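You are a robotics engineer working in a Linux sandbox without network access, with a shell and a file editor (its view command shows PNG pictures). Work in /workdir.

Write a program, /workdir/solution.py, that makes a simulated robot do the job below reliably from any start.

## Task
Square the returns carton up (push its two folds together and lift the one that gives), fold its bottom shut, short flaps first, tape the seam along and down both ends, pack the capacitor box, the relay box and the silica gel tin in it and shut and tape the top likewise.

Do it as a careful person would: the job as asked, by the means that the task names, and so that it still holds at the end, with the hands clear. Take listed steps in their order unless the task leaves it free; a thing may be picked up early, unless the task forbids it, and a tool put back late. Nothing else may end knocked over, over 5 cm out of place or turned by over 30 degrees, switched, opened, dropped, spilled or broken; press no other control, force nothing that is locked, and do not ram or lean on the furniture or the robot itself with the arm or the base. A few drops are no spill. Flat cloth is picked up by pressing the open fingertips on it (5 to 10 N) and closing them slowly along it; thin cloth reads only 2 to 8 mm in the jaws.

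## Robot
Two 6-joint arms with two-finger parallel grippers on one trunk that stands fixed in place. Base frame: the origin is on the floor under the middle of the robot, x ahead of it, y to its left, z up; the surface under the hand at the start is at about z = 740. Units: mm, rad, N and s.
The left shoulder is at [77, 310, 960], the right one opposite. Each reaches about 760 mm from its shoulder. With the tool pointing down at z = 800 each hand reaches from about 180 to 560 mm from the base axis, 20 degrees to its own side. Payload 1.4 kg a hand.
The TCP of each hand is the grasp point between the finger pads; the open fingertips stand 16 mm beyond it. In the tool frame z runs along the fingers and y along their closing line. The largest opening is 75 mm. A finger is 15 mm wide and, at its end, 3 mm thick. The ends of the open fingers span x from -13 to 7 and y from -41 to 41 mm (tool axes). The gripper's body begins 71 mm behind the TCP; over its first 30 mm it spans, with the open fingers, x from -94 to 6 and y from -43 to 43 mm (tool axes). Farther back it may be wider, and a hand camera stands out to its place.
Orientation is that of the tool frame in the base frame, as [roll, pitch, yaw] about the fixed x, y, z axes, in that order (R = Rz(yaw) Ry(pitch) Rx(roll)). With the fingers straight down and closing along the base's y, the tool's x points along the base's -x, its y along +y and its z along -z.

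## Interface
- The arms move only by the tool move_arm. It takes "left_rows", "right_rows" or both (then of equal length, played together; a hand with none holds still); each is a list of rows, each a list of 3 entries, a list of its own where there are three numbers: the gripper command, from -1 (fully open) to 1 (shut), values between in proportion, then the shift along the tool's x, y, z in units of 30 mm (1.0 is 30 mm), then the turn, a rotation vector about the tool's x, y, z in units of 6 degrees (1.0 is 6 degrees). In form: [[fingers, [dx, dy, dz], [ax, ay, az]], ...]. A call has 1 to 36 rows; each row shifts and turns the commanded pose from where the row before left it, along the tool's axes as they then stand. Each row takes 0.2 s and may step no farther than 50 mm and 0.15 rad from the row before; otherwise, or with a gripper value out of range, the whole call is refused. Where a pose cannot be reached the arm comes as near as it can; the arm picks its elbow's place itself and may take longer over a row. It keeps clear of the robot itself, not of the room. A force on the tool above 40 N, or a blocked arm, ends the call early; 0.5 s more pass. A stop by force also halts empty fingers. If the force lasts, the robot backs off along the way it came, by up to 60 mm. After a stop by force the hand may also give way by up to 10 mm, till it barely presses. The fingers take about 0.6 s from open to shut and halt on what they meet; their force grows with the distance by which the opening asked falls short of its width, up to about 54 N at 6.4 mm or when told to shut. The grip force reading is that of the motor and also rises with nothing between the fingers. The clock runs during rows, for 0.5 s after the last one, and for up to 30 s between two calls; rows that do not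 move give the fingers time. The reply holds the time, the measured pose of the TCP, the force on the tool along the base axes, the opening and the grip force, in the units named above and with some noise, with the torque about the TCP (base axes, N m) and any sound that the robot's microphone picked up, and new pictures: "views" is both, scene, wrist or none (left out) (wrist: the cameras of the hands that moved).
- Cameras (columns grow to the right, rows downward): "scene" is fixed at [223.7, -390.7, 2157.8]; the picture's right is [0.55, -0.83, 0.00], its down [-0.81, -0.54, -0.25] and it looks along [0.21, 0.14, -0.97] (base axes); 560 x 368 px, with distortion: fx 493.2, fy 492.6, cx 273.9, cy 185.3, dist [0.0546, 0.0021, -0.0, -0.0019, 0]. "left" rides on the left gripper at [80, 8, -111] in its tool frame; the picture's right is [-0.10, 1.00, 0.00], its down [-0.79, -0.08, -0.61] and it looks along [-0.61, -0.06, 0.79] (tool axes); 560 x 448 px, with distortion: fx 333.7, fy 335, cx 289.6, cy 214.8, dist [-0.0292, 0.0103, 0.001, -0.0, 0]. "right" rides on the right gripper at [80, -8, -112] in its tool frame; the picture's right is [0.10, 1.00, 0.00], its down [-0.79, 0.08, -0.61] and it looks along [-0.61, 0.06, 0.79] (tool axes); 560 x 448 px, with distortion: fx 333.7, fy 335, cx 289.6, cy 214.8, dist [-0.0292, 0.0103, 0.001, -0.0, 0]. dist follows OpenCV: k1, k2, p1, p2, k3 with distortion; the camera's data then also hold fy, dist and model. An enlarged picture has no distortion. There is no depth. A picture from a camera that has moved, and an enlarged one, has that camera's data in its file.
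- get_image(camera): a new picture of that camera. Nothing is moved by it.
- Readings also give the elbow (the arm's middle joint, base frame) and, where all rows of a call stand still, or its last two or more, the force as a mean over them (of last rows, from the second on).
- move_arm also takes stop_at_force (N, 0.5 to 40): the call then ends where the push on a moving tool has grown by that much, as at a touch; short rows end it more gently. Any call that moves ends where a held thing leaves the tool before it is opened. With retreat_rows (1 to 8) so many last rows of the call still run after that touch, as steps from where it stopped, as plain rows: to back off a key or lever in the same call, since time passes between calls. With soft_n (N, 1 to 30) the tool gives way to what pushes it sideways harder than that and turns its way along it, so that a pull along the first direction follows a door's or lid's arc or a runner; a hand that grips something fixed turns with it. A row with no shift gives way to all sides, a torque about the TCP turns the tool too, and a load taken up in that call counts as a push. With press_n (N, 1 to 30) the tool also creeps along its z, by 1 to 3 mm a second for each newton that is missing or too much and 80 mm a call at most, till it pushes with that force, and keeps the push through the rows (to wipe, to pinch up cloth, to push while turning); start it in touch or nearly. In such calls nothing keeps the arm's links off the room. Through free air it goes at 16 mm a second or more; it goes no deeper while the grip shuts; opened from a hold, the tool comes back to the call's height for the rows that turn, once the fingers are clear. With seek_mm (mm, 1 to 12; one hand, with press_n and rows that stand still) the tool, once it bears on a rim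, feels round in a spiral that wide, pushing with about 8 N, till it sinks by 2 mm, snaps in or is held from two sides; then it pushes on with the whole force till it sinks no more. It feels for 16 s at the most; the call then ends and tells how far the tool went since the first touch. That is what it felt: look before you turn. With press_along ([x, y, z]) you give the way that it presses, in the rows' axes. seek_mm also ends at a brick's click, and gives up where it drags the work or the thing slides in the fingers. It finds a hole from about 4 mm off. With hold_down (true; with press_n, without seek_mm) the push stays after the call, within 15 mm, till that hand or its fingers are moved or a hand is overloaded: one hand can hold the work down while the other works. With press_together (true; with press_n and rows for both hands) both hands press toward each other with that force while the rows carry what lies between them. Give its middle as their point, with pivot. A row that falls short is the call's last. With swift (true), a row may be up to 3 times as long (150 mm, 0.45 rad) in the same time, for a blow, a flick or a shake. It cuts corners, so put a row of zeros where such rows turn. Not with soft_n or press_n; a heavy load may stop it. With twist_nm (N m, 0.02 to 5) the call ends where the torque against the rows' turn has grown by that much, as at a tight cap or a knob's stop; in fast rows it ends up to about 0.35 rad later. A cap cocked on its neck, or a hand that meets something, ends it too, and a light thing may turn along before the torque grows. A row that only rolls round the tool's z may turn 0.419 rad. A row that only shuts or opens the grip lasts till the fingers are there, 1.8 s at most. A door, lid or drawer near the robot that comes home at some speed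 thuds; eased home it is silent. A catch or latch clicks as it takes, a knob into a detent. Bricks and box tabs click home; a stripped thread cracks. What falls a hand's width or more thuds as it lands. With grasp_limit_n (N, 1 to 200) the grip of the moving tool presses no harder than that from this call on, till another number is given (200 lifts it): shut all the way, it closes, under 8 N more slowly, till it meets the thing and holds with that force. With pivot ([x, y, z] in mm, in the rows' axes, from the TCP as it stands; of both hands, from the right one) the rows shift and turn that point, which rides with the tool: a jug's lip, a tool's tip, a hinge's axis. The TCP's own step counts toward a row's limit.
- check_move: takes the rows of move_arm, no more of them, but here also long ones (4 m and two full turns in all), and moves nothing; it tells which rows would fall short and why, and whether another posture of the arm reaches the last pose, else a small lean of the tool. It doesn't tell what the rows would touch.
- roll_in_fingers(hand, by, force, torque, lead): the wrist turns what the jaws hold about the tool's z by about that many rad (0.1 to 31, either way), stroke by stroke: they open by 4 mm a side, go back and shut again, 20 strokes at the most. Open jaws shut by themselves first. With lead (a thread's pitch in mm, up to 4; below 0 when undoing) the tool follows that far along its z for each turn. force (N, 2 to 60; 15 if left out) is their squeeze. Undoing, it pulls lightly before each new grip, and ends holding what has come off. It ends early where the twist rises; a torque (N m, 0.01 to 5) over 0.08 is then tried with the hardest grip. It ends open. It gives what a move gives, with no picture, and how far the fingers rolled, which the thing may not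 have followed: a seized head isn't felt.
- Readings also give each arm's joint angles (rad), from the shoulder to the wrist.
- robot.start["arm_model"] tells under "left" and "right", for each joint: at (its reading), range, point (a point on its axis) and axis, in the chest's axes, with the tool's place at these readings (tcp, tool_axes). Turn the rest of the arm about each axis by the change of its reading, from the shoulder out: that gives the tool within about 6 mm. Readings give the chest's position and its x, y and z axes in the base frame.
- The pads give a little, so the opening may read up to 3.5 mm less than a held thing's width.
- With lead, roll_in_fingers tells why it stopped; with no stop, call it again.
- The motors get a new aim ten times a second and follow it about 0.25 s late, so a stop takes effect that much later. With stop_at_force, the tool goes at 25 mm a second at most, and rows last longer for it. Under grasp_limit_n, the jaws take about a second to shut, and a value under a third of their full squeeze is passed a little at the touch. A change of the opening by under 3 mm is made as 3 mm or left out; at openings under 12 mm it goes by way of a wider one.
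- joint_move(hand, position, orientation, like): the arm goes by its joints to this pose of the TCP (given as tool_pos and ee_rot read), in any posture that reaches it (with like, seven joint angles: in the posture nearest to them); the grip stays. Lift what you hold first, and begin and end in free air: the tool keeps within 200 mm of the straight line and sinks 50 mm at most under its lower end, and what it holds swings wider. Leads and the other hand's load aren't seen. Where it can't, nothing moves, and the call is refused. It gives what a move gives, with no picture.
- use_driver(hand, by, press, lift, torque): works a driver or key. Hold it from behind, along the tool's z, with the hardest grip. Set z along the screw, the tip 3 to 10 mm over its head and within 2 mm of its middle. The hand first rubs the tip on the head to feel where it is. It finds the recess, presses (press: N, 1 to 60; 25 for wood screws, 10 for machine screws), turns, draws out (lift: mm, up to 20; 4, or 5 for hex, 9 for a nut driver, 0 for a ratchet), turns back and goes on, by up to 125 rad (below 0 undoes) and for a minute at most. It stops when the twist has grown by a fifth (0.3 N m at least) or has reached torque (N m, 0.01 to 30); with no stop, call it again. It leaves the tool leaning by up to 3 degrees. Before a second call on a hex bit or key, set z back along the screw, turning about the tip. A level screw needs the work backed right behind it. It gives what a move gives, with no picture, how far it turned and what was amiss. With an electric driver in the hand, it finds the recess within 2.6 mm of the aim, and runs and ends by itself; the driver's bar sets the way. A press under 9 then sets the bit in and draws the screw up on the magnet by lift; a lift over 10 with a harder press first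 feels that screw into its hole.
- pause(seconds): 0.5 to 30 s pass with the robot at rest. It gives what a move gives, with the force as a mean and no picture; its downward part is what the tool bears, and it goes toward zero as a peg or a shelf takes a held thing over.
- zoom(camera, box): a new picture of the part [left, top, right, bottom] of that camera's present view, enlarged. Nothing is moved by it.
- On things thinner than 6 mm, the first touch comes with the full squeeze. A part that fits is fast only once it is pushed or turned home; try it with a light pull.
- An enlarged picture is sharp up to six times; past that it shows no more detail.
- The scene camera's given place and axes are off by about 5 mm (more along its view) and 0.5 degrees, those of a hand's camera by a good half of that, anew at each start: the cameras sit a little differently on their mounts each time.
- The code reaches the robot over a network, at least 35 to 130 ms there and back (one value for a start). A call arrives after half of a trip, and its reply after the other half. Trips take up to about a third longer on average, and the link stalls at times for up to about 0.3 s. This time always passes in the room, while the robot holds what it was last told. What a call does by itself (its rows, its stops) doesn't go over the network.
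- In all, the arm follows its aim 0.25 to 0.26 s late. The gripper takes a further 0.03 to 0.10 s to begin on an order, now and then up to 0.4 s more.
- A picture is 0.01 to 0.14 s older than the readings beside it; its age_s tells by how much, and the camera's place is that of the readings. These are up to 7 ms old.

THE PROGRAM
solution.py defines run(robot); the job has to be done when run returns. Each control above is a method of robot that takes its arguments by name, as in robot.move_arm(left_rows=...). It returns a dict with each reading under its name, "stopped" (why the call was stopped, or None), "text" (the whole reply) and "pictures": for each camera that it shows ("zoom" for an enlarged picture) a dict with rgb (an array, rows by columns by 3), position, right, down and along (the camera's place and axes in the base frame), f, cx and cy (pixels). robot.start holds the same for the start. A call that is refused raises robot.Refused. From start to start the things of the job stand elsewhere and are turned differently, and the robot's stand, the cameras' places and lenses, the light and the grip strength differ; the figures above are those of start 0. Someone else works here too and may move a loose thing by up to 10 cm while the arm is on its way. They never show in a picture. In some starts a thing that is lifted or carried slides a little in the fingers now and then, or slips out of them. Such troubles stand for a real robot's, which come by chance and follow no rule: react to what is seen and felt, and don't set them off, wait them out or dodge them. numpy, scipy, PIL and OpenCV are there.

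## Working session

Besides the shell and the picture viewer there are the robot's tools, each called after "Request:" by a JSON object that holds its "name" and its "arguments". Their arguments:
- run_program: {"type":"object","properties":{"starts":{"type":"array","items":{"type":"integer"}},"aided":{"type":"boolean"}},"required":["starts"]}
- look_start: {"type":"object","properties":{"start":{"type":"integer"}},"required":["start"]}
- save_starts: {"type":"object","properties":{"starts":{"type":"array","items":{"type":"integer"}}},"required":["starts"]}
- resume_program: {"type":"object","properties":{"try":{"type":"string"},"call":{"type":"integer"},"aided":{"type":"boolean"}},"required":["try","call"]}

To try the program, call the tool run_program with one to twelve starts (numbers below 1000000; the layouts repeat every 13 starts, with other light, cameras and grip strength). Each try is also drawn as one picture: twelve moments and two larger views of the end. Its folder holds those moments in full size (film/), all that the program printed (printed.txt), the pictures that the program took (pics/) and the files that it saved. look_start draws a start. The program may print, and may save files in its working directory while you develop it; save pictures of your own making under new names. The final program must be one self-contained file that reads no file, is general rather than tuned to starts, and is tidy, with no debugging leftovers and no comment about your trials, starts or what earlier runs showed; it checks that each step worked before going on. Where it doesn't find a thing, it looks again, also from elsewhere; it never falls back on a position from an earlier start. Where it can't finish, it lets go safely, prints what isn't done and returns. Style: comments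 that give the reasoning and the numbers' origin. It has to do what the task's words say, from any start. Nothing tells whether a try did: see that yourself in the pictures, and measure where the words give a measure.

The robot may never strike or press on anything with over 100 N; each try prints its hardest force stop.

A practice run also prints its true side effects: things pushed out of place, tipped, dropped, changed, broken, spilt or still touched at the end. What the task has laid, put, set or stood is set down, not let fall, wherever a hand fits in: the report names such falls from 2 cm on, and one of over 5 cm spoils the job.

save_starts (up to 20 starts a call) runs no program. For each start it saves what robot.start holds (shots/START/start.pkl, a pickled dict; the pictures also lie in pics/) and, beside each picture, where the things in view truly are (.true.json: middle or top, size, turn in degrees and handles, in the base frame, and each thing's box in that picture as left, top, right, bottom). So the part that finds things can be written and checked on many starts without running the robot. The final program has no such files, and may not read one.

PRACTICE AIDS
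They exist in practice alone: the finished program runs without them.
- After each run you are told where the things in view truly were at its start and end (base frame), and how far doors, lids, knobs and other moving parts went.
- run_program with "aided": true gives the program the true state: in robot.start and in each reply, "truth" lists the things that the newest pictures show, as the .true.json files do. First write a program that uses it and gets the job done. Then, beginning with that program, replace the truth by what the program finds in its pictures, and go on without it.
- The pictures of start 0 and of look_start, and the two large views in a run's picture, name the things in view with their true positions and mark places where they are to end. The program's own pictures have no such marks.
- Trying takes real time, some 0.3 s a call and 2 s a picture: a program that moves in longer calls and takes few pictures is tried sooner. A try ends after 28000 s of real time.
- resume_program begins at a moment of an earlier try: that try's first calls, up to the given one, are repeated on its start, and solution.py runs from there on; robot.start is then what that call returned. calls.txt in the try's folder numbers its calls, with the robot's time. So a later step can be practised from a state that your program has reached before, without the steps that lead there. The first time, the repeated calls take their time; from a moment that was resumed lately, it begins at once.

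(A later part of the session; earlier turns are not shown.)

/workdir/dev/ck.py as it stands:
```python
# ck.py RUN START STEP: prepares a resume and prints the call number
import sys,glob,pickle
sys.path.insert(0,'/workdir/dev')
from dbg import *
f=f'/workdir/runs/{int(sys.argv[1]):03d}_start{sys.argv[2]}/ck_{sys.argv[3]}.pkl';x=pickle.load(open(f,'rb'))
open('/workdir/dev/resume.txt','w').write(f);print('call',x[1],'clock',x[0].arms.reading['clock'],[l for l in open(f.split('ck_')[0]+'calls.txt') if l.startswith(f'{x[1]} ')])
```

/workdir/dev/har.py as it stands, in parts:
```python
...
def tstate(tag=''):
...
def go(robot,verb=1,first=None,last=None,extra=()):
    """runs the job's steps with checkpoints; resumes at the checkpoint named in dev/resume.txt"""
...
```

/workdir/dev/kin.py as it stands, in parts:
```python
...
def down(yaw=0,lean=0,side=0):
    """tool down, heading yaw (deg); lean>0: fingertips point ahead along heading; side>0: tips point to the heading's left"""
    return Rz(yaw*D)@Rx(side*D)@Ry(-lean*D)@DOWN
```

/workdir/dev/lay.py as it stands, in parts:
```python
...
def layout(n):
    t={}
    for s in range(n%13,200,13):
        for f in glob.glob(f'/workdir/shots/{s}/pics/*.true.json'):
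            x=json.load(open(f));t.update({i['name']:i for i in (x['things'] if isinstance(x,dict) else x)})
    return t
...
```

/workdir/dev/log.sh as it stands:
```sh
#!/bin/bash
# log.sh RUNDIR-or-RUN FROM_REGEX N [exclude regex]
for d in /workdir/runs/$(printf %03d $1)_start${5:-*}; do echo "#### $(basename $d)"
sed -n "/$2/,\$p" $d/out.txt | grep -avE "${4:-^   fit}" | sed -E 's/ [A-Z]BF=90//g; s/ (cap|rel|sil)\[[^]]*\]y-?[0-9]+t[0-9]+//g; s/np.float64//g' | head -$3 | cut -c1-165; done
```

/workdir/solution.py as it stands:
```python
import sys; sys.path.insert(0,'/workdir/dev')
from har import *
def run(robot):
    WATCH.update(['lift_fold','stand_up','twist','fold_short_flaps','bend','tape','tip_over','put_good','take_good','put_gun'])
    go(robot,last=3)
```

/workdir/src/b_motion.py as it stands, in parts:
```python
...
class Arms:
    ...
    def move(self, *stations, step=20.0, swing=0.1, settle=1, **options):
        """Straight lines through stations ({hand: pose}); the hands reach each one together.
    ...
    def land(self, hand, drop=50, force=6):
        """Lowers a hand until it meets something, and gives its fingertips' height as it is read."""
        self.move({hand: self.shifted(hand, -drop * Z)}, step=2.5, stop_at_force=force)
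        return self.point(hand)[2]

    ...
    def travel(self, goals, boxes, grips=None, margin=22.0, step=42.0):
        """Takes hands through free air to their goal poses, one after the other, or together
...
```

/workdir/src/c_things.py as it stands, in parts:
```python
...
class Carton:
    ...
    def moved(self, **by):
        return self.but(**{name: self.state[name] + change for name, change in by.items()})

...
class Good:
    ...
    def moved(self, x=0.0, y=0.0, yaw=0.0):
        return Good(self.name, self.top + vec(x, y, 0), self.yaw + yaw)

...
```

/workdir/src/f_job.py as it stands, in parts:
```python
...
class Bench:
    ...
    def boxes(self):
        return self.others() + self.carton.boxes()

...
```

```bash
cd /workdir; dev/log.sh 69 '== 1' 110 '^   fit' 46
```

```text
#### 069_start46
== 1 open the carton call=20 t=26 real=32 cpu=3
  shove C(460,-280,y2,p0,s2) -> C(460,-280,y2,p0,s2) [(array([-208.,    0.,    2.]), array([ 0.2,  0.4, -0.9])), (array([208.,   0.,   2.]), array([ 0.1,  0. , -1. ]
  land:91 STOP t=34 | l [326  28 752] e=[0 0 0] F=[ 0 -1  4]
   land left 752
  land:91 STOP t=37 | r [ 309 -427  739] e=[0 0 0] F=[0 0 2]
   land right 739
  slide:158 t=40 | l [320  -3 757] e=[ 1 11 -2] F=[-1  4  4] | r [ 313 -399  739] e=[  2 -16   1] F=[ 0 -6  0]
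  slide:164 t=41 | l [320  -3 757] e=[ 1 11 -2] F=[-1  3  5] | r [ 313 -399  739] e=[  2 -16   1] F=[ 2 -6  0]
  slide:164 t=42 | l [336 -12 758] e=[-5 16 -2] F=[-2  3  3] | r [ 340 -408  741] e=[  3 -12   1] F=[ 0 -3  1]
  slide:164 t=44 | l [361 -30 760] e=[-4 15 -1] F=[-1  4  2] | r [ 365 -422  741] e=[  3 -10   0] F=[-2 -1  1]
  slide:164 t=46 | l [388 -60 764] e=[1 1 2] F=[-2  0  0] | r [ 389 -428  741] e=[ 0 -2  0] F=[-1  0  0]
  slide:164 t=47 | l [406 -75 763] e=[ 0 -2  3] F=[-1  2  4] | r [ 418 -439  742] e=[ 1 -1  0] F=[-2  0  1]
  slide:164 t=49 | l [428 -88 762] e=[ 0 -1  5] F=[-3  3  6] | r [ 443 -451  742] e=[-1  0  1] F=[-2  1  0]
  slide:164 t=50 | l [ 448 -100  762] e=[-1  1  6] F=[-5  4  8] | r [ 471 -464  741] e=[0 0 0] F=[-3  2  0]
  slide:164 t=51 | l [ 448 -100  762] e=[-2  1  7] F=[-4  3  7] | r [ 470 -466  741] e=[-1 -1 -1] F=[1 0 0]
  slide:171 t=52 | l [ 448 -100  761] e=[-2  1  8] F=[-5  4 12] | r [ 470 -466  741] e=[-1 -1 -2] F=[1 0 0]
  slide:172 t=55 | l [453 -55 777] e=[-2 -3 -1] F=[ 2 -1  0] | r [ 470 -516  775] e=[ 0  0 -1] F=[-1  1 -1]
  look t=58 C(417,-226,y-4,p0,s2)
   T  [ 419 -133  742] y-4 t0 mid=[ 413. -218.]
  shove C(460,-280,y2,p0,s2) -> C(460,-280,y2,p0,s2) [(array([-208.,    0.,    2.]), array([ 0.2,  0.4, -0.9])), (array([208.,   0.,   2.]), array([ 0.1,  0. , -1. ]
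  land:91 STOP t=64 | l [433   2 752] e=[0 0 0] F=[-1  1  2]
   land left 752
  land:91 STOP t=67 | r [ 400 -452  739] e=[0 0 0] F=[2 0 1]
   land right 739
  slide:158 t=70 | l [426 -26 757] e=[ 1 16 -5] F=[-1  6  2] | r [ 403 -426  739] e=[ -1 -17   1] F=[ 0 -7  2]
  slide:164 t=71 | l [426 -26 757] e=[ 1 16 -5] F=[0 6 1] | r [ 403 -426  739] e=[ -1 -17   1] F=[ 0 -8  2]
  slide:164 t=72 | l [430 -41 757] e=[-3 19 -6] F=[-3  8  0] | r [ 428 -441  741] e=[  1 -14   1] F=[-2 -4  0]
  slide:164 t=74 | l [437 -62 758] e=[-4 19 -7] F=[-1  7  0] | r [ 448 -462  741] e=[  2 -15   1] F=[-2 -3  0]
  slide:164 t=75 | l [445 -80 758] e=[-6 19 -9] F=[-4  8  0] | r [ 469 -480  740] e=[  3 -16   0] F=[-1 -5  1]
  slide:164 t=76 | l [446 -80 760] e=[-5 19 -8] F=[-1  6  0] | r [ 469 -480  741] e=[  3 -15  -1] F=[ 0 -4 -1]
  slide:171 t=77 | l [446 -80 760] e=[-6 20 -8] F=[-3  7  0] | r [ 470 -480  742] e=[  4 -15  -1] F=[ 0 -4 -1]
  slide:172 t=80 | l [457 -51 790] e=[0 0 0] F=[ 2 -3 -2] | r [ 464 -514  774] e=[-1  0 -2] F=[ 0 -1  0]
  look t=83 C(456,-278,y3,p0,s2)
   T  [ 448 -188  742] y3 t0 mid=[ 452. -273.]
  land:91 STOP t=89 | l [445 -52 749] e=[0 0 0] F=[-1  1  1]
   land left 749
  land:91 STOP t=92 | r [ 471 -512  742] e=[0 0 0] F=[0 0 1]
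   land right 742
  lift_fold:78 t=96 | l [439 -57 750] e=[-1 11 -7] F=[1 4 0] | r [ 470 -458  741] e=[  2 -23   4] F=[ 1 -8  4]
   T  [ 443 -165  742] y4 t0 mid=[ 449. -250.]
  lift_fold:94 t=99 | l [444 -35 788] e=[ 0 -1 -2] F=[-4  1  0] | r [ 467 -479  782] e=[ 0  1 -1] F=[ 4 -1 -1]
   T  [ 444 -165  742] y4 t0 mid=[ 450. -250.]
  look t=102 C(455,-259,y4,p0,s-0)
   T  [ 444 -165  742] y4 t0 mid=[ 450. -250.]
Trying to open the carton: the carton's fold did not give.
  back_off:29 t=104 | l [444 -35 789] e=[0 0 0] F=[ 1 -1 -1]
  back_off:29 t=105 | r [ 227 -596 1037] e=[0 0 0] F=[ 0 -1  0]
  look t=108 C(454,-257,y4,p0,s2)
   T  [ 444 -165  742] y4 t0 mid=[ 444. -165.]
  shove C(500,-300,y2,p0,s2) -> C(500,-300,y2,p0,s2) [(array([-208.,    0.,    2.]), array([ 0.5,  0.4, -0.7])), (array([208.,   0.,   2.]), array([ 0.1,  0.4, -0.9]
  land:91 STOP t=119 | l [439 -29 755] e=[0 0 0] F=[0 0 0]
   land left 755
  land:91 STOP t=122 | r [ 470 -484  746] e=[0 0 0] F=[1 0 2]
   land right 746
  slide:158 t=125 | l [433 -65 769] e=[-1  2  0] F=[ 1  0 -1] | r [ 471 -448  746] e=[  3 -10   2] F=[ 0 -4  3]
  slide:172 t=128 | l [438 -26 786] e=[ 0 -1 -1] F=[ 1  0 -1] | r [ 469 -489  777] e=[ 0 -1 -1] F=[ 2  1 -1]
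  look t=130 C(454,-238,y3,p0,s2)
   T  [ 445 -149  742] y3 t0 mid=[ 449. -234.]
  shove C(500,-300,y2,p0,s2) -> C(500,-300,y2,p0,s2) [(array([-208.,  -56.,    2.]), array([ 0.2,  0.4, -0.9])), (array([208., -56.,   2.]), array([ 0.1,  0. , -1. ]
  land:91 STOP t=136 | l [385 -13 753] e=[0 0 0] F=[0 0 1]
   land left 753
  land:91 STOP t=140 | r [ 413 -470  739] e=[0 0 0] F=[1 0 1]
   land right 739
  slide:158 t=143 | l [380 -44 757] e=[-3 14 -5] F=[-1  5  1] | r [ 413 -441  739] e=[  3 -16   2] F=[ 2 -6  2]
  slide:164 t=144 | l [380 -44 757] e=[-3 14 -5] F=[-1  4  0] | r [ 413 -440  739] e=[  3 -16   2] F=[ 1 -6  0]
  slide:164 t=145 | l [395 -60 757] e=[-5 18 -7] F=[-3  7  1] | r [ 429 -457  741] e=[  5 -12   2] F=[ 0 -4  0]
  slide:164 t=147 | l [413 -82 759] e=[-4 18 -7] F=[-2  6  0] | r [ 442 -479  741] e=[  4 -12   1] F=[-2 -2  0]
  slide:164 t=148 | l [ 430 -104  759] e=[-3 18 -8] F=[-1  5  1] | r [ 455 -501  741] e=[  4 -13   1] F=[-2 -2  0]
  slide:164 t=149 | l [ 430 -104  759] e=[-4 18 -9] F=[ 0  2 -1] | r [ 456 -501  741] e=[  5 -13   0] F=[-1 -3  0]
  slide:171 t=150 | l [ 429 -104  759] e=[-4 18 -9] F=[-1  5  0] | r [ 454 -501  741] e=[  4 -12   0] F=[ 2 -4  0]
  slide:172 t=153 | l [441 -73 788] e=[ 2  1 -2] F=[ 0 -1 -1] | r [ 449 -536  774] e=[ 0  1 -2] F=[ 0 -1 -1]
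  look t=156 C(498,-298,y3,p0,s2)
   T  [ 490 -205  742] y3 t0 mid=[ 494. -290.]
  land:91 STOP t=162 | l [487 -73 750] e=[0 0 0] F=[4 1 1]
   land left 750
  land:91 STOP t=165 | r [ 509 -532  742] e=[0 0 0] F=[ 2 -1  3]
   land right 742
  lift_fold:78 t=170 | l [481 -78 752] e=[ 1  6 -5] F=[-2  4  0] | r [ 517 -479  741] e=[  5 -25   3] F=[  1 -10   3]
   T  [ 486 -187  742] y4 t0 mid=[ 492. -272.]
  lift_fold:94 t=172 | l [487 -56 789] e=[ 1  0 -2] F=[ 2 -1 -1] | r [ 513 -501  781] e=[ 2  1 -2] F=[ 0  1 -1]
   T  [ 486 -187  742] y4 t0 mid=[ 492. -272.]
  look t=175 C(498,-279,y5,p0,s0)
   T  [ 486 -187  742] y4 t0 mid=[ 492. -272.]
Trying to open the carton: the carton's fold did not give.
  back_off:29 t=177 | l [487 -56 789] e=[0 0 0] F=[ 2 -1 -1]
  back_off:29 t=178 | r [ 266 -470  981] e=[0 0 0] F=[ 0  0 -1]
  look t=181 C(497,-281,y4,p0,s2)
   T  [ 486 -187  742] y4 t0 mid=[ 492. -272.]
  land:91 STOP t=194 | l [478 -56 749] e=[0 0 0] F=[0 1 0]
   land left 749
  land:91 STOP t=197 | r [ 513 -510  742] e=[0 0 0] F=[-2  1  2]
   land right 742
  lift_fold:78 t=202 | l [472 -61 750] e=[-2 11 -8] F=[1 3 0] | r [ 517 -461  741] e=[  3 -24   4] F=[ 0 -7  4]
   T  [ 481 -169  742] y5 t0 mid=[ 488. -254.]
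  lift_fold:94 t=204 | l [477 -40 791] e=[ 0 -2  0] F=[ 2 -1  0] | r [ 513 -484  781] e=[-1  0 -2] F=[-1  0  0]
   T  [ 481 -169  742] y5 t0 mid=[ 488. -254.]
  look t=206 C(494,-262,y6,p0,s0)
   T  [ 481 -169  742] y5 t0 mid=[ 488. -254.]
Trying to open the carton: the carton's fold did not give.
  back_off:29 t=209 | l [477 -40 791] e=[0 0 0] F=[0 0 0]
  back_off:29 t=210 | r [ 261 -471  983] e=[0 0 0] F=[ 0 -2  2]
  look t=212 C(493,-262,y5,p0,s2)
   T  [ 481 -169  742] y5 t0 mid=[ 488. -254.]
  shove C(500,-300,y2,p0,s2) -> C(500,-300,y2,p0,s2) [(array([-208.,    0.,    2.]), array([ 0.5,  0.4, -0.7])), (array([208.,   0.,   2.]), array([ 0.1,  0.4, -0.9]
  land:91 STOP t=224 | l [471 -34 755] e=[0 0 0] F=[2 0 1]
   land left 755
  land:91 STOP t=227 | r [ 516 -488  746] e=[0 0 0] F=[-1  1  2]
   land right 746
  slide:158 t=230 | l [468 -72 768] e=[ 0  1 -1] F=[0 0 0] | r [ 514 -453  746] e=[  2 -12   2] F=[ 0 -3  1]
  slide:172 t=233 | l [471 -31 785] e=[ 0 -1 -1] F=[ 1 -2  0] | r [ 513 -493  774] e=[-1  0 -3] F=[ 0 -1 -1]
```

```bash
cd /workdir; ls runs/069_start46 | head -8; ls runs | tr '\n' ' ' | cut -c1-1500; echo; grep -il "drag" runs/*/solution.py runs/*/out.txt runs/*/printed.txt dev/*.py 2>/dev/null | head; cat dev/lay.py; nproc; free -g | head -2
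```

```text
calls.txt
ck_1.pkl
ck_2.pkl
ck_3.pkl
ck_4.pkl
film
film.png
log.pkl
002_start0 003_start0 004_start6 005_start6 006_start6 007_start6 008_start6 009_start6 010_start19 010_start6 011_start19 012_start6 013_start6 014_start6 015_start6 016_start6 017_start6 018_start6 019_start6 020_start6 021_start6 022_start12 023_start5 024_start5 025_start5 026_start6 027_start6 028_start6 029_start6 030_start6 031_start6 032_start6 033_start19 033_start6 034_start6 035_start6 036_start6 037_start6 038_start6 039_start6 040_start6 041_start6 042_start6 043_start6 044_start6 045_start6 046_start6 047_start6 048_start6 049_start6 051_start14 051_start15 051_start17 051_start20 051_start22 051_start23 051_start25 051_start26 051_start29 051_start6 052_start17 052_start20 052_start22 052_start6 053_start16 053_start17 053_start25 053_start6 054_start16 054_start6 055_start16 055_start25 055_start6 056_start16 056_start17 056_start25 056_start6 057_start6 058_start6 059_start16 059_start17 059_start25 059_start6 060_start6 061_start6 062_start6 063_start6 064_start6 065_start6 066_start6 067_start6 068_start39 068_start40 068_start41 068_start42 068_start43 068_start44 068_start45 068_start46 068_start47 068_start48 068_start49 068_start50 069_start39 069_start46 

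runs/025_start5/solution.py
runs/041_start6/solution.py
runs/025_start5/out.txt
runs/041_start6/out.txt
dev/steps.py
# layouts from the saved truths (development only)
import json,glob
def layout(n):
    t={}
    for s in range(n%13,200,13):
        for f in glob.glob(f'/workdir/shots/{s}/pics/*.true.json'):
            x=json.load(open(f));t.update({i['name']:i for i in (x['things'] if isinstance(x,dict) else x)})
    return t
if __name__=='__main__':
    for n in range(13):
        t=layout(n);print(n,[(k[:9],t[k]['centre'],t[k]['yaw'],t[k]['tilt']) if k in t else None for k in('red tape gun','capacitor box','relay box','silica gel tin')])
2
               total        used        free      shared  buff/cache   available
Mem:               3           0           3           0           0           3
```

```bash
cd /workdir; grep -n -i -B2 -A14 "drag" runs/025_start5/solution.py | head -70; cut -c1-170 runs/025_start5/out.txt | head -40; python3 - <<'E'
import sys; sys.path.insert(0,'dev')
from lay import *
for n in range(13):
    t=layout(n);c=t['returns carton'];print(n,c['centre'],c['yaw'],[(k[:5],t[k]['centre'][:2],t[k]['yaw']) for k in('red tape gun','capacitor box','relay box','silica gel tin') if k in t])
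print([k for k in t])
E
```

```text
5-    g=Rig(robot)
6-    g.jgo(right=(A(300,-450,950),down(-20),1),left=(A(300,250,950),down(0),1))
7:    drag(g,A(500,-150,740),0)
8-    standup(g,*square(g))
   STATE  C=[468.0, -130.0, 742.0] yaw=-85.0 tilt=0 LW=2
pressed t=8 | l tip=[423.1 -74.3 761.2] e=[ 0.2 -0.6 -6.8] F=[-1.9  2.1  0.2] | r tip=[ 449.1 -363.6  760.6] e=[ 0.9 -1.  -7.4] F=[-0.9  0.5  0.8]
WARN margin left 0.0 [-44.5  82.5  15.5  67.4   3.7 -14. ]
dragged t=10 | l tip=[460.2 -95.  766.4] e=[ 0.2 -4.7  5.1] F=[-2.4  0.   3.5] | r tip=[ 459.  -377.3  755.1] e=[-0.9  2.6 -5.4] F=[-3.4  1.4  4.3]
WARN margin left -0.05 [-44.5  76.4  13.8  74.4   2.9 -14.3]
STOPPED ["left hand out of reach, approached as far as the arm can: row 1 (row 1: the arm can't take that pose from this posture; short by 20.0 mm and 0.0 rad)"]
up t=11 | l tip=[455.  -87.7 763.6] e=[0. 0. 0.] F=[-1.2  0.9 -2.4] | r tip=[ 461.1 -377.6  782.9] e=[0. 0. 0.] F=[ 1.7  0.3 -0.7] left hand out of reach, approached as f
   STATE  C=[469.0, -130.0, 742.0] yaw=-86.0 tilt=0 LW=2
pre t=15 | l tip=[465.    2.7 769.7] e=[ 5.  -1.   9.6] F=[ 0.5 -0.3  0. ] | r tip=[ 491.6 -435.7  761.3] e=[ 1.3 -1.4  1.3] F=[0.4 0.1 0. ]
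STOPPED ["stopped in row 5 (left hand): the force on the tool changed by as much as was asked; the commanded pose now lies on the row's line, as far along as the tool got
touch t=17 | l tip=[464.3   2.4 754.1] e=[0. 0. 0.] F=[0.  0.7 1.4] stopped in row 5 (left hand): the force on the tool changed by as much as was asked; the commanded pos
STOPPED ["stopped in row 7 (right hand): the force on the tool changed by as much as was asked; the commanded pose now lies on the row's line, as far along as the tool go
touch t=19 | r tip=[ 491.  -436.5  742.8] e=[0. 0. 0.] F=[2.4 1.  0.3] stopped in row 7 (right hand): the force on the tool changed by as much as was asked; the commanded
touch t=22 | l tip=[458.   -7.7 753.8] e=[-0.4  4.2 -1.9] F=[-1.1  3.5  2.8] | r tip=[ 495.2 -419.2  743.2] e=[  2.8 -13.8   4.3] F=[ 0.6 -5.5 -0.1]
12 t=24 | l tip=[456.4  -8.3 754.6] e=[ 0.7 15.6 -9.4] F=[1.9 6.9 1.6] | r tip=[ 496.6 -415.3  758.8] e=[  4.2 -26.    3.8] F=[  1.5 -10.2  -0.4]
   STATE  C=[469.0, -123.0, 747.0] yaw=-85.0 tilt=2 LW=2
17 t=25 | l tip=[454.2  -8.9 754.9] e=[  0.9  23.2 -15.3] F=[ 3.2 10.   0.7] | r tip=[ 498.2 -412.1  760.3] e=[  6.2 -38.9   8. ] F=[  2.3 -14.9  -0.7]
   STATE  C=[468.0, -122.0, 748.0] yaw=-84.0 tilt=2 LW=2
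22 t=27 | l tip=[453.2  -9.1 755.1] e=[  2.3  30.8 -21.5] F=[ 0.  14.7  0.1] | r tip=[ 501.4 -409.   760.4] e=[ 10.2 -51.8   9.8] F=[  1.3 -18.1   0.5]
   STATE  C=[469.0, -121.0, 748.0] yaw=-84.0 tilt=2 LW=2
28 t=28 | l tip=[445.9  -7.5 755.2] e=[ -1.4  41.2 -29.2] F=[ 1.6 19.5  2.2] | r tip=[ 505.2 -401.8  758.7] e=[ 15.3 -64.2   8.9] F=[  3.3 -21.5   1. ]
   STATE  C=[465.0, -117.0, 742.0] yaw=-82.0 tilt=0 LW=8
   STATE  C=[465.0, -117.0, 742.0] yaw=-82.0 tilt=0 LW=8
arc t=36 | l tip=[442.7   9.  752.9] e=[-4.5  1.1  2.1] F=[-1.8  0.7  2.5] | r tip=[ 484.9 -256.6  907. ] e=[ 0.2 -8.1  4.4] F=[-3.9 -3.4  0.8]
   STATE  C=[462.0, -110.0, 743.0] yaw=-81.0 tilt=1 LW=83
   STATE  C=[458.0, -79.0, 778.0] yaw=-81.0 tilt=14 LW=85
COLLIDES left (np.float64(-33.7), 'bar', 'cam')
0 [520.0, -148.0, 742.0] -115.0 [('capac', [608.0, 157.0], 88.0), ('relay', [476.0, 171.0], -70.0), ('silic', [333.0, 102.0], -41.0)]
1 [414.0, -127.0, 742.0] -115.0 [('capac', [470.0, 149.0], 34.0), ('relay', [350.0, 190.0], -103.0), ('silic', [309.0, 97.0], 163.0)]
2 [487.0, -145.0, 742.0] -102.0 [('capac', [422.0, 82.0], -87.0), ('relay', [549.0, 168.0], -68.0), ('silic', [411.0, 208.0], -26.0)]
3 [476.0, -154.0, 742.0] -54.0 [('capac', [585.0, 170.0], 16.0), ('relay', [505.0, 101.0], -76.0), ('silic', [374.0, 95.0], 38.0)]
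4 [429.0, -274.0, 742.0] -98.0 [('capac', [499.0, -38.0], -115.0), ('relay', [448.0, 64.0], -110.0), ('silic', [293.0, 137.0], 147.0)]
5 [468.0, -130.0, 742.0] -85.0 [('capac', [630.0, 83.0], -83.0), ('relay', [538.0, 147.0], -92.0), ('silic', [425.0, 216.0], 142.0)]
6 [491.0, -7.0, 742.0] -85.0 [('capac', [599.0, 328.0], -21.0), ('relay', [494.0, 263.0], -79.0), ('silic', [611.0, 190.0], -178.0)]
7 [315.0, -110.0, 742.0] -92.0 [('capac', [507.0, 168.0], -67.0), ('relay', [387.0, 141.0], -81.0), ('silic', [274.0, 119.0], 143.0)]
8 [435.0, -225.0, 742.0] -92.0 [('capac', [573.0, 7.0], 3.0), ('relay', [480.0, 104.0], -108.0), ('silic', [401.0, 76.0], 65.0)]
9 [453.0, -290.0, 742.0] -6.0 [('red t', [504.0, -667.0], 16.0), ('capac', [602.0, 11.0], -33.0), ('relay', [466.0, 74.0], -95.0), ('silic', [348.0, 63.0], 110.0)]
10 [425.0, -95.0, 742.0] -68.0 [('capac', [579.0, 131.0], 138.0), ('relay', [448.0, 200.0], -92.0), ('silic', [369.0, 128.0], -112.0)]
11 [520.0, -140.0, 742.0] -90.0 [('capac', [646.0, 77.0], -45.0), ('relay', [532.0, 140.0], -90.0), ('silic', [417.0, 123.0], 75.0)]
12 [480.0, -142.0, 742.0] -91.0 [('capac', [714.0, 235.0], -141.0), ('relay', [562.0, 145.0], -66.0), ('silic', [528.0, 26.0], 131.0)]
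['returns carton', 'capacitor box', 'returns carton inside', 'relay box', 'silica gel tin', 'returns carton front bottom flap', 'returns carton left bottom flap', 'returns carton back bottom flap', 'returns carton left wall', 'returns carton back wall', 'returns carton front top flap', 'returns carton left top flap', 'returns carton back top flap']
```

```bash
cd /workdir; python3 dev/ck.py 69 46 1; cat > solution.py <<'E'
import sys; sys.path.insert(0,'/workdir/dev')
from har import *
def run(robot):
    go(robot,last=0)
    j=J[0];a=j.arms;c=j.carton
    U={'left':-130,'right':130}
    ex={h:0*Z for h in HANDS}
    def poses(c,up,f=0*Z):
        return {h:tip(h,down(c.yaw,10,-15 if h=='left' else 0),c.at(U[h],0,10+up)+ex[h],f) for h in HANDS}
    a.travel(poses(c,30),j.boxes(),dict(left=1,right=1))
    for h in HANDS: ex[h]=(a.land(h)-750)*Z
    for N in (5,10,16):
        a.move(poses(c,0,-N*Z),step=5,settle=3);tstate()
        c=c.moved(x=45,y=-15)
        a.move(poses(c,0,-N*Z+.3*N*X),step=6,settle=3);tstate()
    a.move(poses(c,40));tstate()
E
```

```text
call 20 clock 25.5 ['20 25.6 s get_image\n']
```

Request:
{"name": "resume_program", "arguments": {"try": "069_start46", "call": 20, "aided": true}}

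```text
start 46: the program ran to its end; ended at 53 s after 18 calls; force stops 0; side effects: none; picture: runs/070_start46/film.png
truly, at the start (base frame, mm): returns carton middle [315.0, -110.0, 742.0], turned -92.0 degrees; capacitor box middle [507.0, 168.0, 769.0], turned -67.0 degrees; returns carton inside top [271.0, -108.0, 828.0], turned -92.0 degrees; relay box middle [387.0, 141.0, 766.0], turned -81.0 degrees; silica gel tin middle [274.0, 119.0, 771.0], turned 143.0 degrees; returns board middle [385.0, 141.0, 744.0], turned -81.0 degrees; returns carton left wall middle [317.0, -74.0, 749.0], turned to 2.0 degrees (shut 90.0, open 0.0); returns carton left bottom flap middle [227.0, -71.0, 749.0], turned to 0.0 degrees (shut 90.0, open 0.0); returns carton left top flap middle [406.0, -78.0, 749.0], turned to 0.0 degrees (shut 90.0, open 0.0); returns carton front bottom flap middle [222.0, -106.0, 742.0], turned to 0.0 degrees (shut 90.0, open 0.0); returns carton front top flap middle [409.0, -113.0, 742.0], turned to 0.0 degrees (shut 90.0, open 0.0); returns carton back wall middle [309.0, -279.0, 752.0], turned to 178.0 degrees (shut 90.0, open 0.0); returns carton back bottom flap middle [215.0, -276.0, 752.0], turned to 0.0 degrees (shut 90.0, open 0.0); returns carton back top flap middle [403.0, -283.0, 752.0], turned to 0.0 degrees (shut 90.0, open 0.0)
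truly, at the end (base frame, mm): returns carton middle [437.0, -143.0, 742.0], turned -95.0 degrees; capacitor box middle [507.0, 168.0, 769.0], turned -67.0 degrees; returns carton inside top [393.0, -138.0, 828.0], turned -95.0 degrees; relay box middle [387.0, 141.0, 766.0], turned -81.0 degrees; silica gel tin middle [274.0, 119.0, 771.0], turned 143.0 degrees; returns carton left wall middle [440.0, -108.0, 749.0], turned to 2.0 degrees (shut 90.0, open 0.0); returns carton back wall middle [421.0, -312.0, 752.0], turned to 178.0 degrees (shut 90.0, open 0.0); returns carton left top flap middle [530.0, -116.0, 749.0], turned to -0.0 degrees (shut 90.0, open 0.0); returns carton back top flap middle [514.0, -321.0, 751.0], turned to 0.4 degrees (shut 90.0, open 0.0); returns carton front top flap middle [531.0, -151.0, 742.0], turned to 0.0 degrees (shut 90.0, open 0.0); returns carton left bottom flap middle [351.0, -99.0, 749.0], turned to -0.0 degrees (shut 90.0, open 0.0); returns carton front bottom flap middle [344.0, -134.0, 742.0], turned to 0.0 degrees (shut 90.0, open 0.0); returns carton back bottom flap middle [328.0, -303.0, 752.0], turned to 0.0 degrees (shut 90.0, open 0.0); red tape gun middle [361.0, -605.0, 769.0], turned -8.0 degrees; returns board middle [385.0, 141.0, 744.0], turned -81.0 degrees; leaflet middle [775.0, -238.0, 873.0], turned -101.0 degrees
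truly, parts that move: returns carton left wall turns from 90 (shut) to 0 (open) degrees: 2 at the start, 2 to 2 on the way, 2 at the end; returns carton left bottom flap turns from 90 (shut) to 0 (open) degrees: 0 at the start, 0 to 0 on the way, -0 at the end; returns carton left top flap turns from 90 (shut) to 0 (open) degrees: 0 at the start, 0 to 0 on the way, -0 at the end; returns carton front bottom flap turns from 90 (shut) to 0 (open) degrees: 0 at the start, 0 to 0 on the way, 0 at the end; returns carton front top flap turns from 90 (shut) to 0 (open) degrees: 0 at the start, 0 to 0 on the way, 0 at the end; returns carton back wall turns from 90 (shut) to 0 (open) degrees: 178 at the start, 178 to 178 on the way, 178 at the end; returns carton back bottom flap turns from 90 (shut) to 0 (open) degrees: 0 at the start, 0 to 0 on the way, 0 at the end; returns carton back top flap turns from 90 (shut) to 0 (open) degrees: 0 at the start, 0 to 0.4 on the way, 0.4 at the end
```

```bash
cd /workdir; cut -c1-170 runs/070_start46/out.txt
```

```text
resumed /workdir/runs/069_start46/ck_1.pkl 25.6 25.5
END t=26
   T end cap[507 168 769]y-67t0 [ 317 -110  742] y-3 t0 mid=[ 313. -195.] rel[387 141 766]y-81t0 sil[274 119 771]y143t0
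  land:91 STOP t=33 | l [321 -68 759] e=[0 0 0] F=[0 0 2]
   land left 759
  land:91 STOP t=36 | r [ 312 -329  755] e=[0 0 0] F=[ 0 -1  1]
   land right 755
  run:13 t=38 | l [322 -68 758] e=[ 1 -5  4] F=[ 1 -1  6] | r [ 312 -328  755] e=[ 2 -1  1] F=[ 1 -2  6]
   T  [ 317 -110  742] y-3 t0 mid=[ 313. -195.]
  run:15 t=41 | l [361 -77 757] e=[-9 -1  3] F=[-4  2  6] | r [ 348 -341  754] e=[-10   1   0] F=[-3  2  6]
   T  [ 353 -121  742] y-3 t0 mid=[ 349. -206.]
  run:13 t=43 | l [359 -78 756] e=[-4 -6  7] F=[-3  2 12] | r [ 348 -342  754] e=[-4  0  2] F=[-3  1  8]
   T  [ 353 -121  742] y-3 t0 mid=[ 349. -206.]
  run:15 t=46 | l [404 -89 756] e=[-14  -4   8] F=[-5  3 10] | r [ 389 -355  753] e=[-16   1   2] F=[-3  1 11]
   T  [ 395 -134  742] y-4 t0 mid=[ 389. -219.]
  run:13 t=48 | l [403 -89 755] e=[-4 -9 14] F=[-2  1 15] | r [ 388 -356  753] e=[-6  1  5] F=[-2  2 16]
   T  [ 395 -134  742] y-4 t0 mid=[ 389. -219.]
WARN reach left 0.01 [-41.5  75.   36.2  53.1   1.5 -40.8]
  run:15 t=52 | l [438 -97 753] e=[-28  -6  14] F=[-7  1 16] | r [ 423 -365  752] e=[-28   5   4] F=[-5  2 15]
   T  [ 427 -143  742] y-4 t0 mid=[ 421. -228.]
WARN reach left -0.02 [-41.9  73.   27.8  61.9  -4.8 -41.9]
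  run:16 t=53 | l [ 457 -113  799] e=[1 0 0] F=[-3  4  2] | r [ 447 -372  793] e=[ 0  1 -1] F=[ 2  0 -2]
   T  [ 437 -143  742] y-5 t0 mid=[ 430. -228.]
```

```bash
cd /workdir; dev/log.sh 69 '== 2' 48 '^   fit' 46
```

```text
#### 069_start46
== 2 stand it up call=243 t=428 real=532 cpu=26
   grip right (0, -15, 1) 19.088269498281374 [ 455. -215.  876.]
  take_flaps:102 t=440 | r [ 399 -244  904] e=[ 0 -2  1] F=[-1  0  2] w=56.0
  take_flaps:103 t=443 | r [ 400 -244  909] e=[ 2 -1  5] F=[0 0 0] w=2.8
  stand_up:179 t=449 | r [ 519 -232  985] e=[4 1 5] F=[1 0 5] w=2.8
   T  KBF=15 [ 371 -213  876] y13 t83 mid=[ 458. -218.] FTF=6 LW=73
  leave_flaps:112 t=450 | r [ 516 -234  982] e=[2 0 3] F=[-1  0  1] w=29.7
  leave_flaps:113 t=452 | r [ 492 -224 1030] e=[ 1 -1 -2] F=[ 1  0 -1] w=29.7
  look t=456 C(425,-231,y12,p90,s72)
   T  [ 335 -214  876] y11 t90 mid=[ 421. -222.] LW=74
== 3 square it up call=254 t=456 real=571 cpu=30
   grip (2, 60, -60, -1, 0) -1.181233594458746
   grip (0, 85, 0, -1, -13) 23.31895313289487
WARN reach left 0.0 [-41.2  57.   34.9  33.8 -31.   20.3]
  take_flaps:102 t=466 | l [ 502 -196  989] e=[0 0 4] F=[-2  3 -1] w=56.3 | r [ 360 -304  977] e=[ 1 -2  2] F=[ 0 -1  0] w=56.7
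WARN reach left 0.0 [-41.2  57.   34.9  33.8 -31.   20.3]
  take_flaps:103 t=469 | l [ 501 -196  987] e=[-1 -1  2] F=[ 4 -2  2] w=33.9 | r [ 357 -305  977] e=[-2 -3  2] F=[-3  0  1] w=2.8
Trying to square it up: a flap is not in the jaws.
WARN reach left 0.0 [-41.2  57.   34.9  33.8 -31.   20.3]
  let_go:40 t=470 | l [ 502 -196  987] e=[ 0 -1  1] F=[ 2 -3  2] w=48.6
  back_off:29 t=476 | l [ 482  -95 1044] e=[ 2 -1 -2] F=[ 2 -2  0] w=48.6
  let_go:40 t=477 | r [ 359 -305  977] e=[ 0 -3  2] F=[0 0 1] w=17.5
  back_off:29 t=480 | r [ 354 -306 1036] e=[ 2  1 -1] F=[-2  0 -1] w=17.5
  look t=485 C(429,-233,y17,p90,s76)
   T  [ 340 -230  876] y16 t90 mid=[ 427. -225.] LW=77
   grip (2, 60, -60, -1, 0) 2.343718745467445
   grip (0, 85, 0, -1, -13) 22.683665754956507
  take_flaps:102 t=496 | l [ 504 -186  990] e=[1 0 4] F=[-5  4  0] w=55.6 | r [ 370 -314  976] e=[0 2 0] F=[ 0 -2  1] w=56.0
  take_flaps:103 t=499 | l [ 504 -186  990] e=[1 0 4] F=[-3  1  1] w=2.8 | r [ 368 -315  974] e=[-2  1 -1] F=[ 1 -1  1] w=2.4
  twist:136 t=502 | l [505 -72 989] e=[ 4  2 -1] F=[ 2 -3  1] w=2.8 | r [ 414 -331  977] e=[-6  1 -3] F=[-2  2 -3] w=2.4
   T  [ 403 -244  879] y14 t90 mid=[ 460. -179.] FBF=-10 LBF=-6 LW=125
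  twist:138 t=518 | l [ 536 -136  989] e=[ 4 -1  3] F=[ 3 -2  4] w=2.8 | r [ 387 -292  976] e=[-2  0  1] F=[ 2 -3  7] w=2.4
   T  [ 379 -209  878] y13 t90 mid=[ 464. -193.] FBF=-12 LW=88
  leave_flaps:112 t=519 | l [ 535 -137  989] e=[ 3 -2  3] F=[ 2 -1  3] w=29.7 | r [ 389 -290  975] e=[0 2 0] F=[0 0 0] w=29.7
  leave_flaps:113 t=521 | l [ 522  -85 1013] e=[ 0  0 -1] F=[ 2 -1  0] w=29.7 | r [ 377 -292 1033] e=[0 2 1] F=[ 0  1 -1] w=29.7
  look t=526 C(463,-177,y13,p90,s85)
   T  [ 373 -182  876] y13 t90 mid=[ 459. -169.] LW=86
END t=526
   T end [ 373 -182  876] y13 t90 mid=[ 459. -169.] LW=86
```

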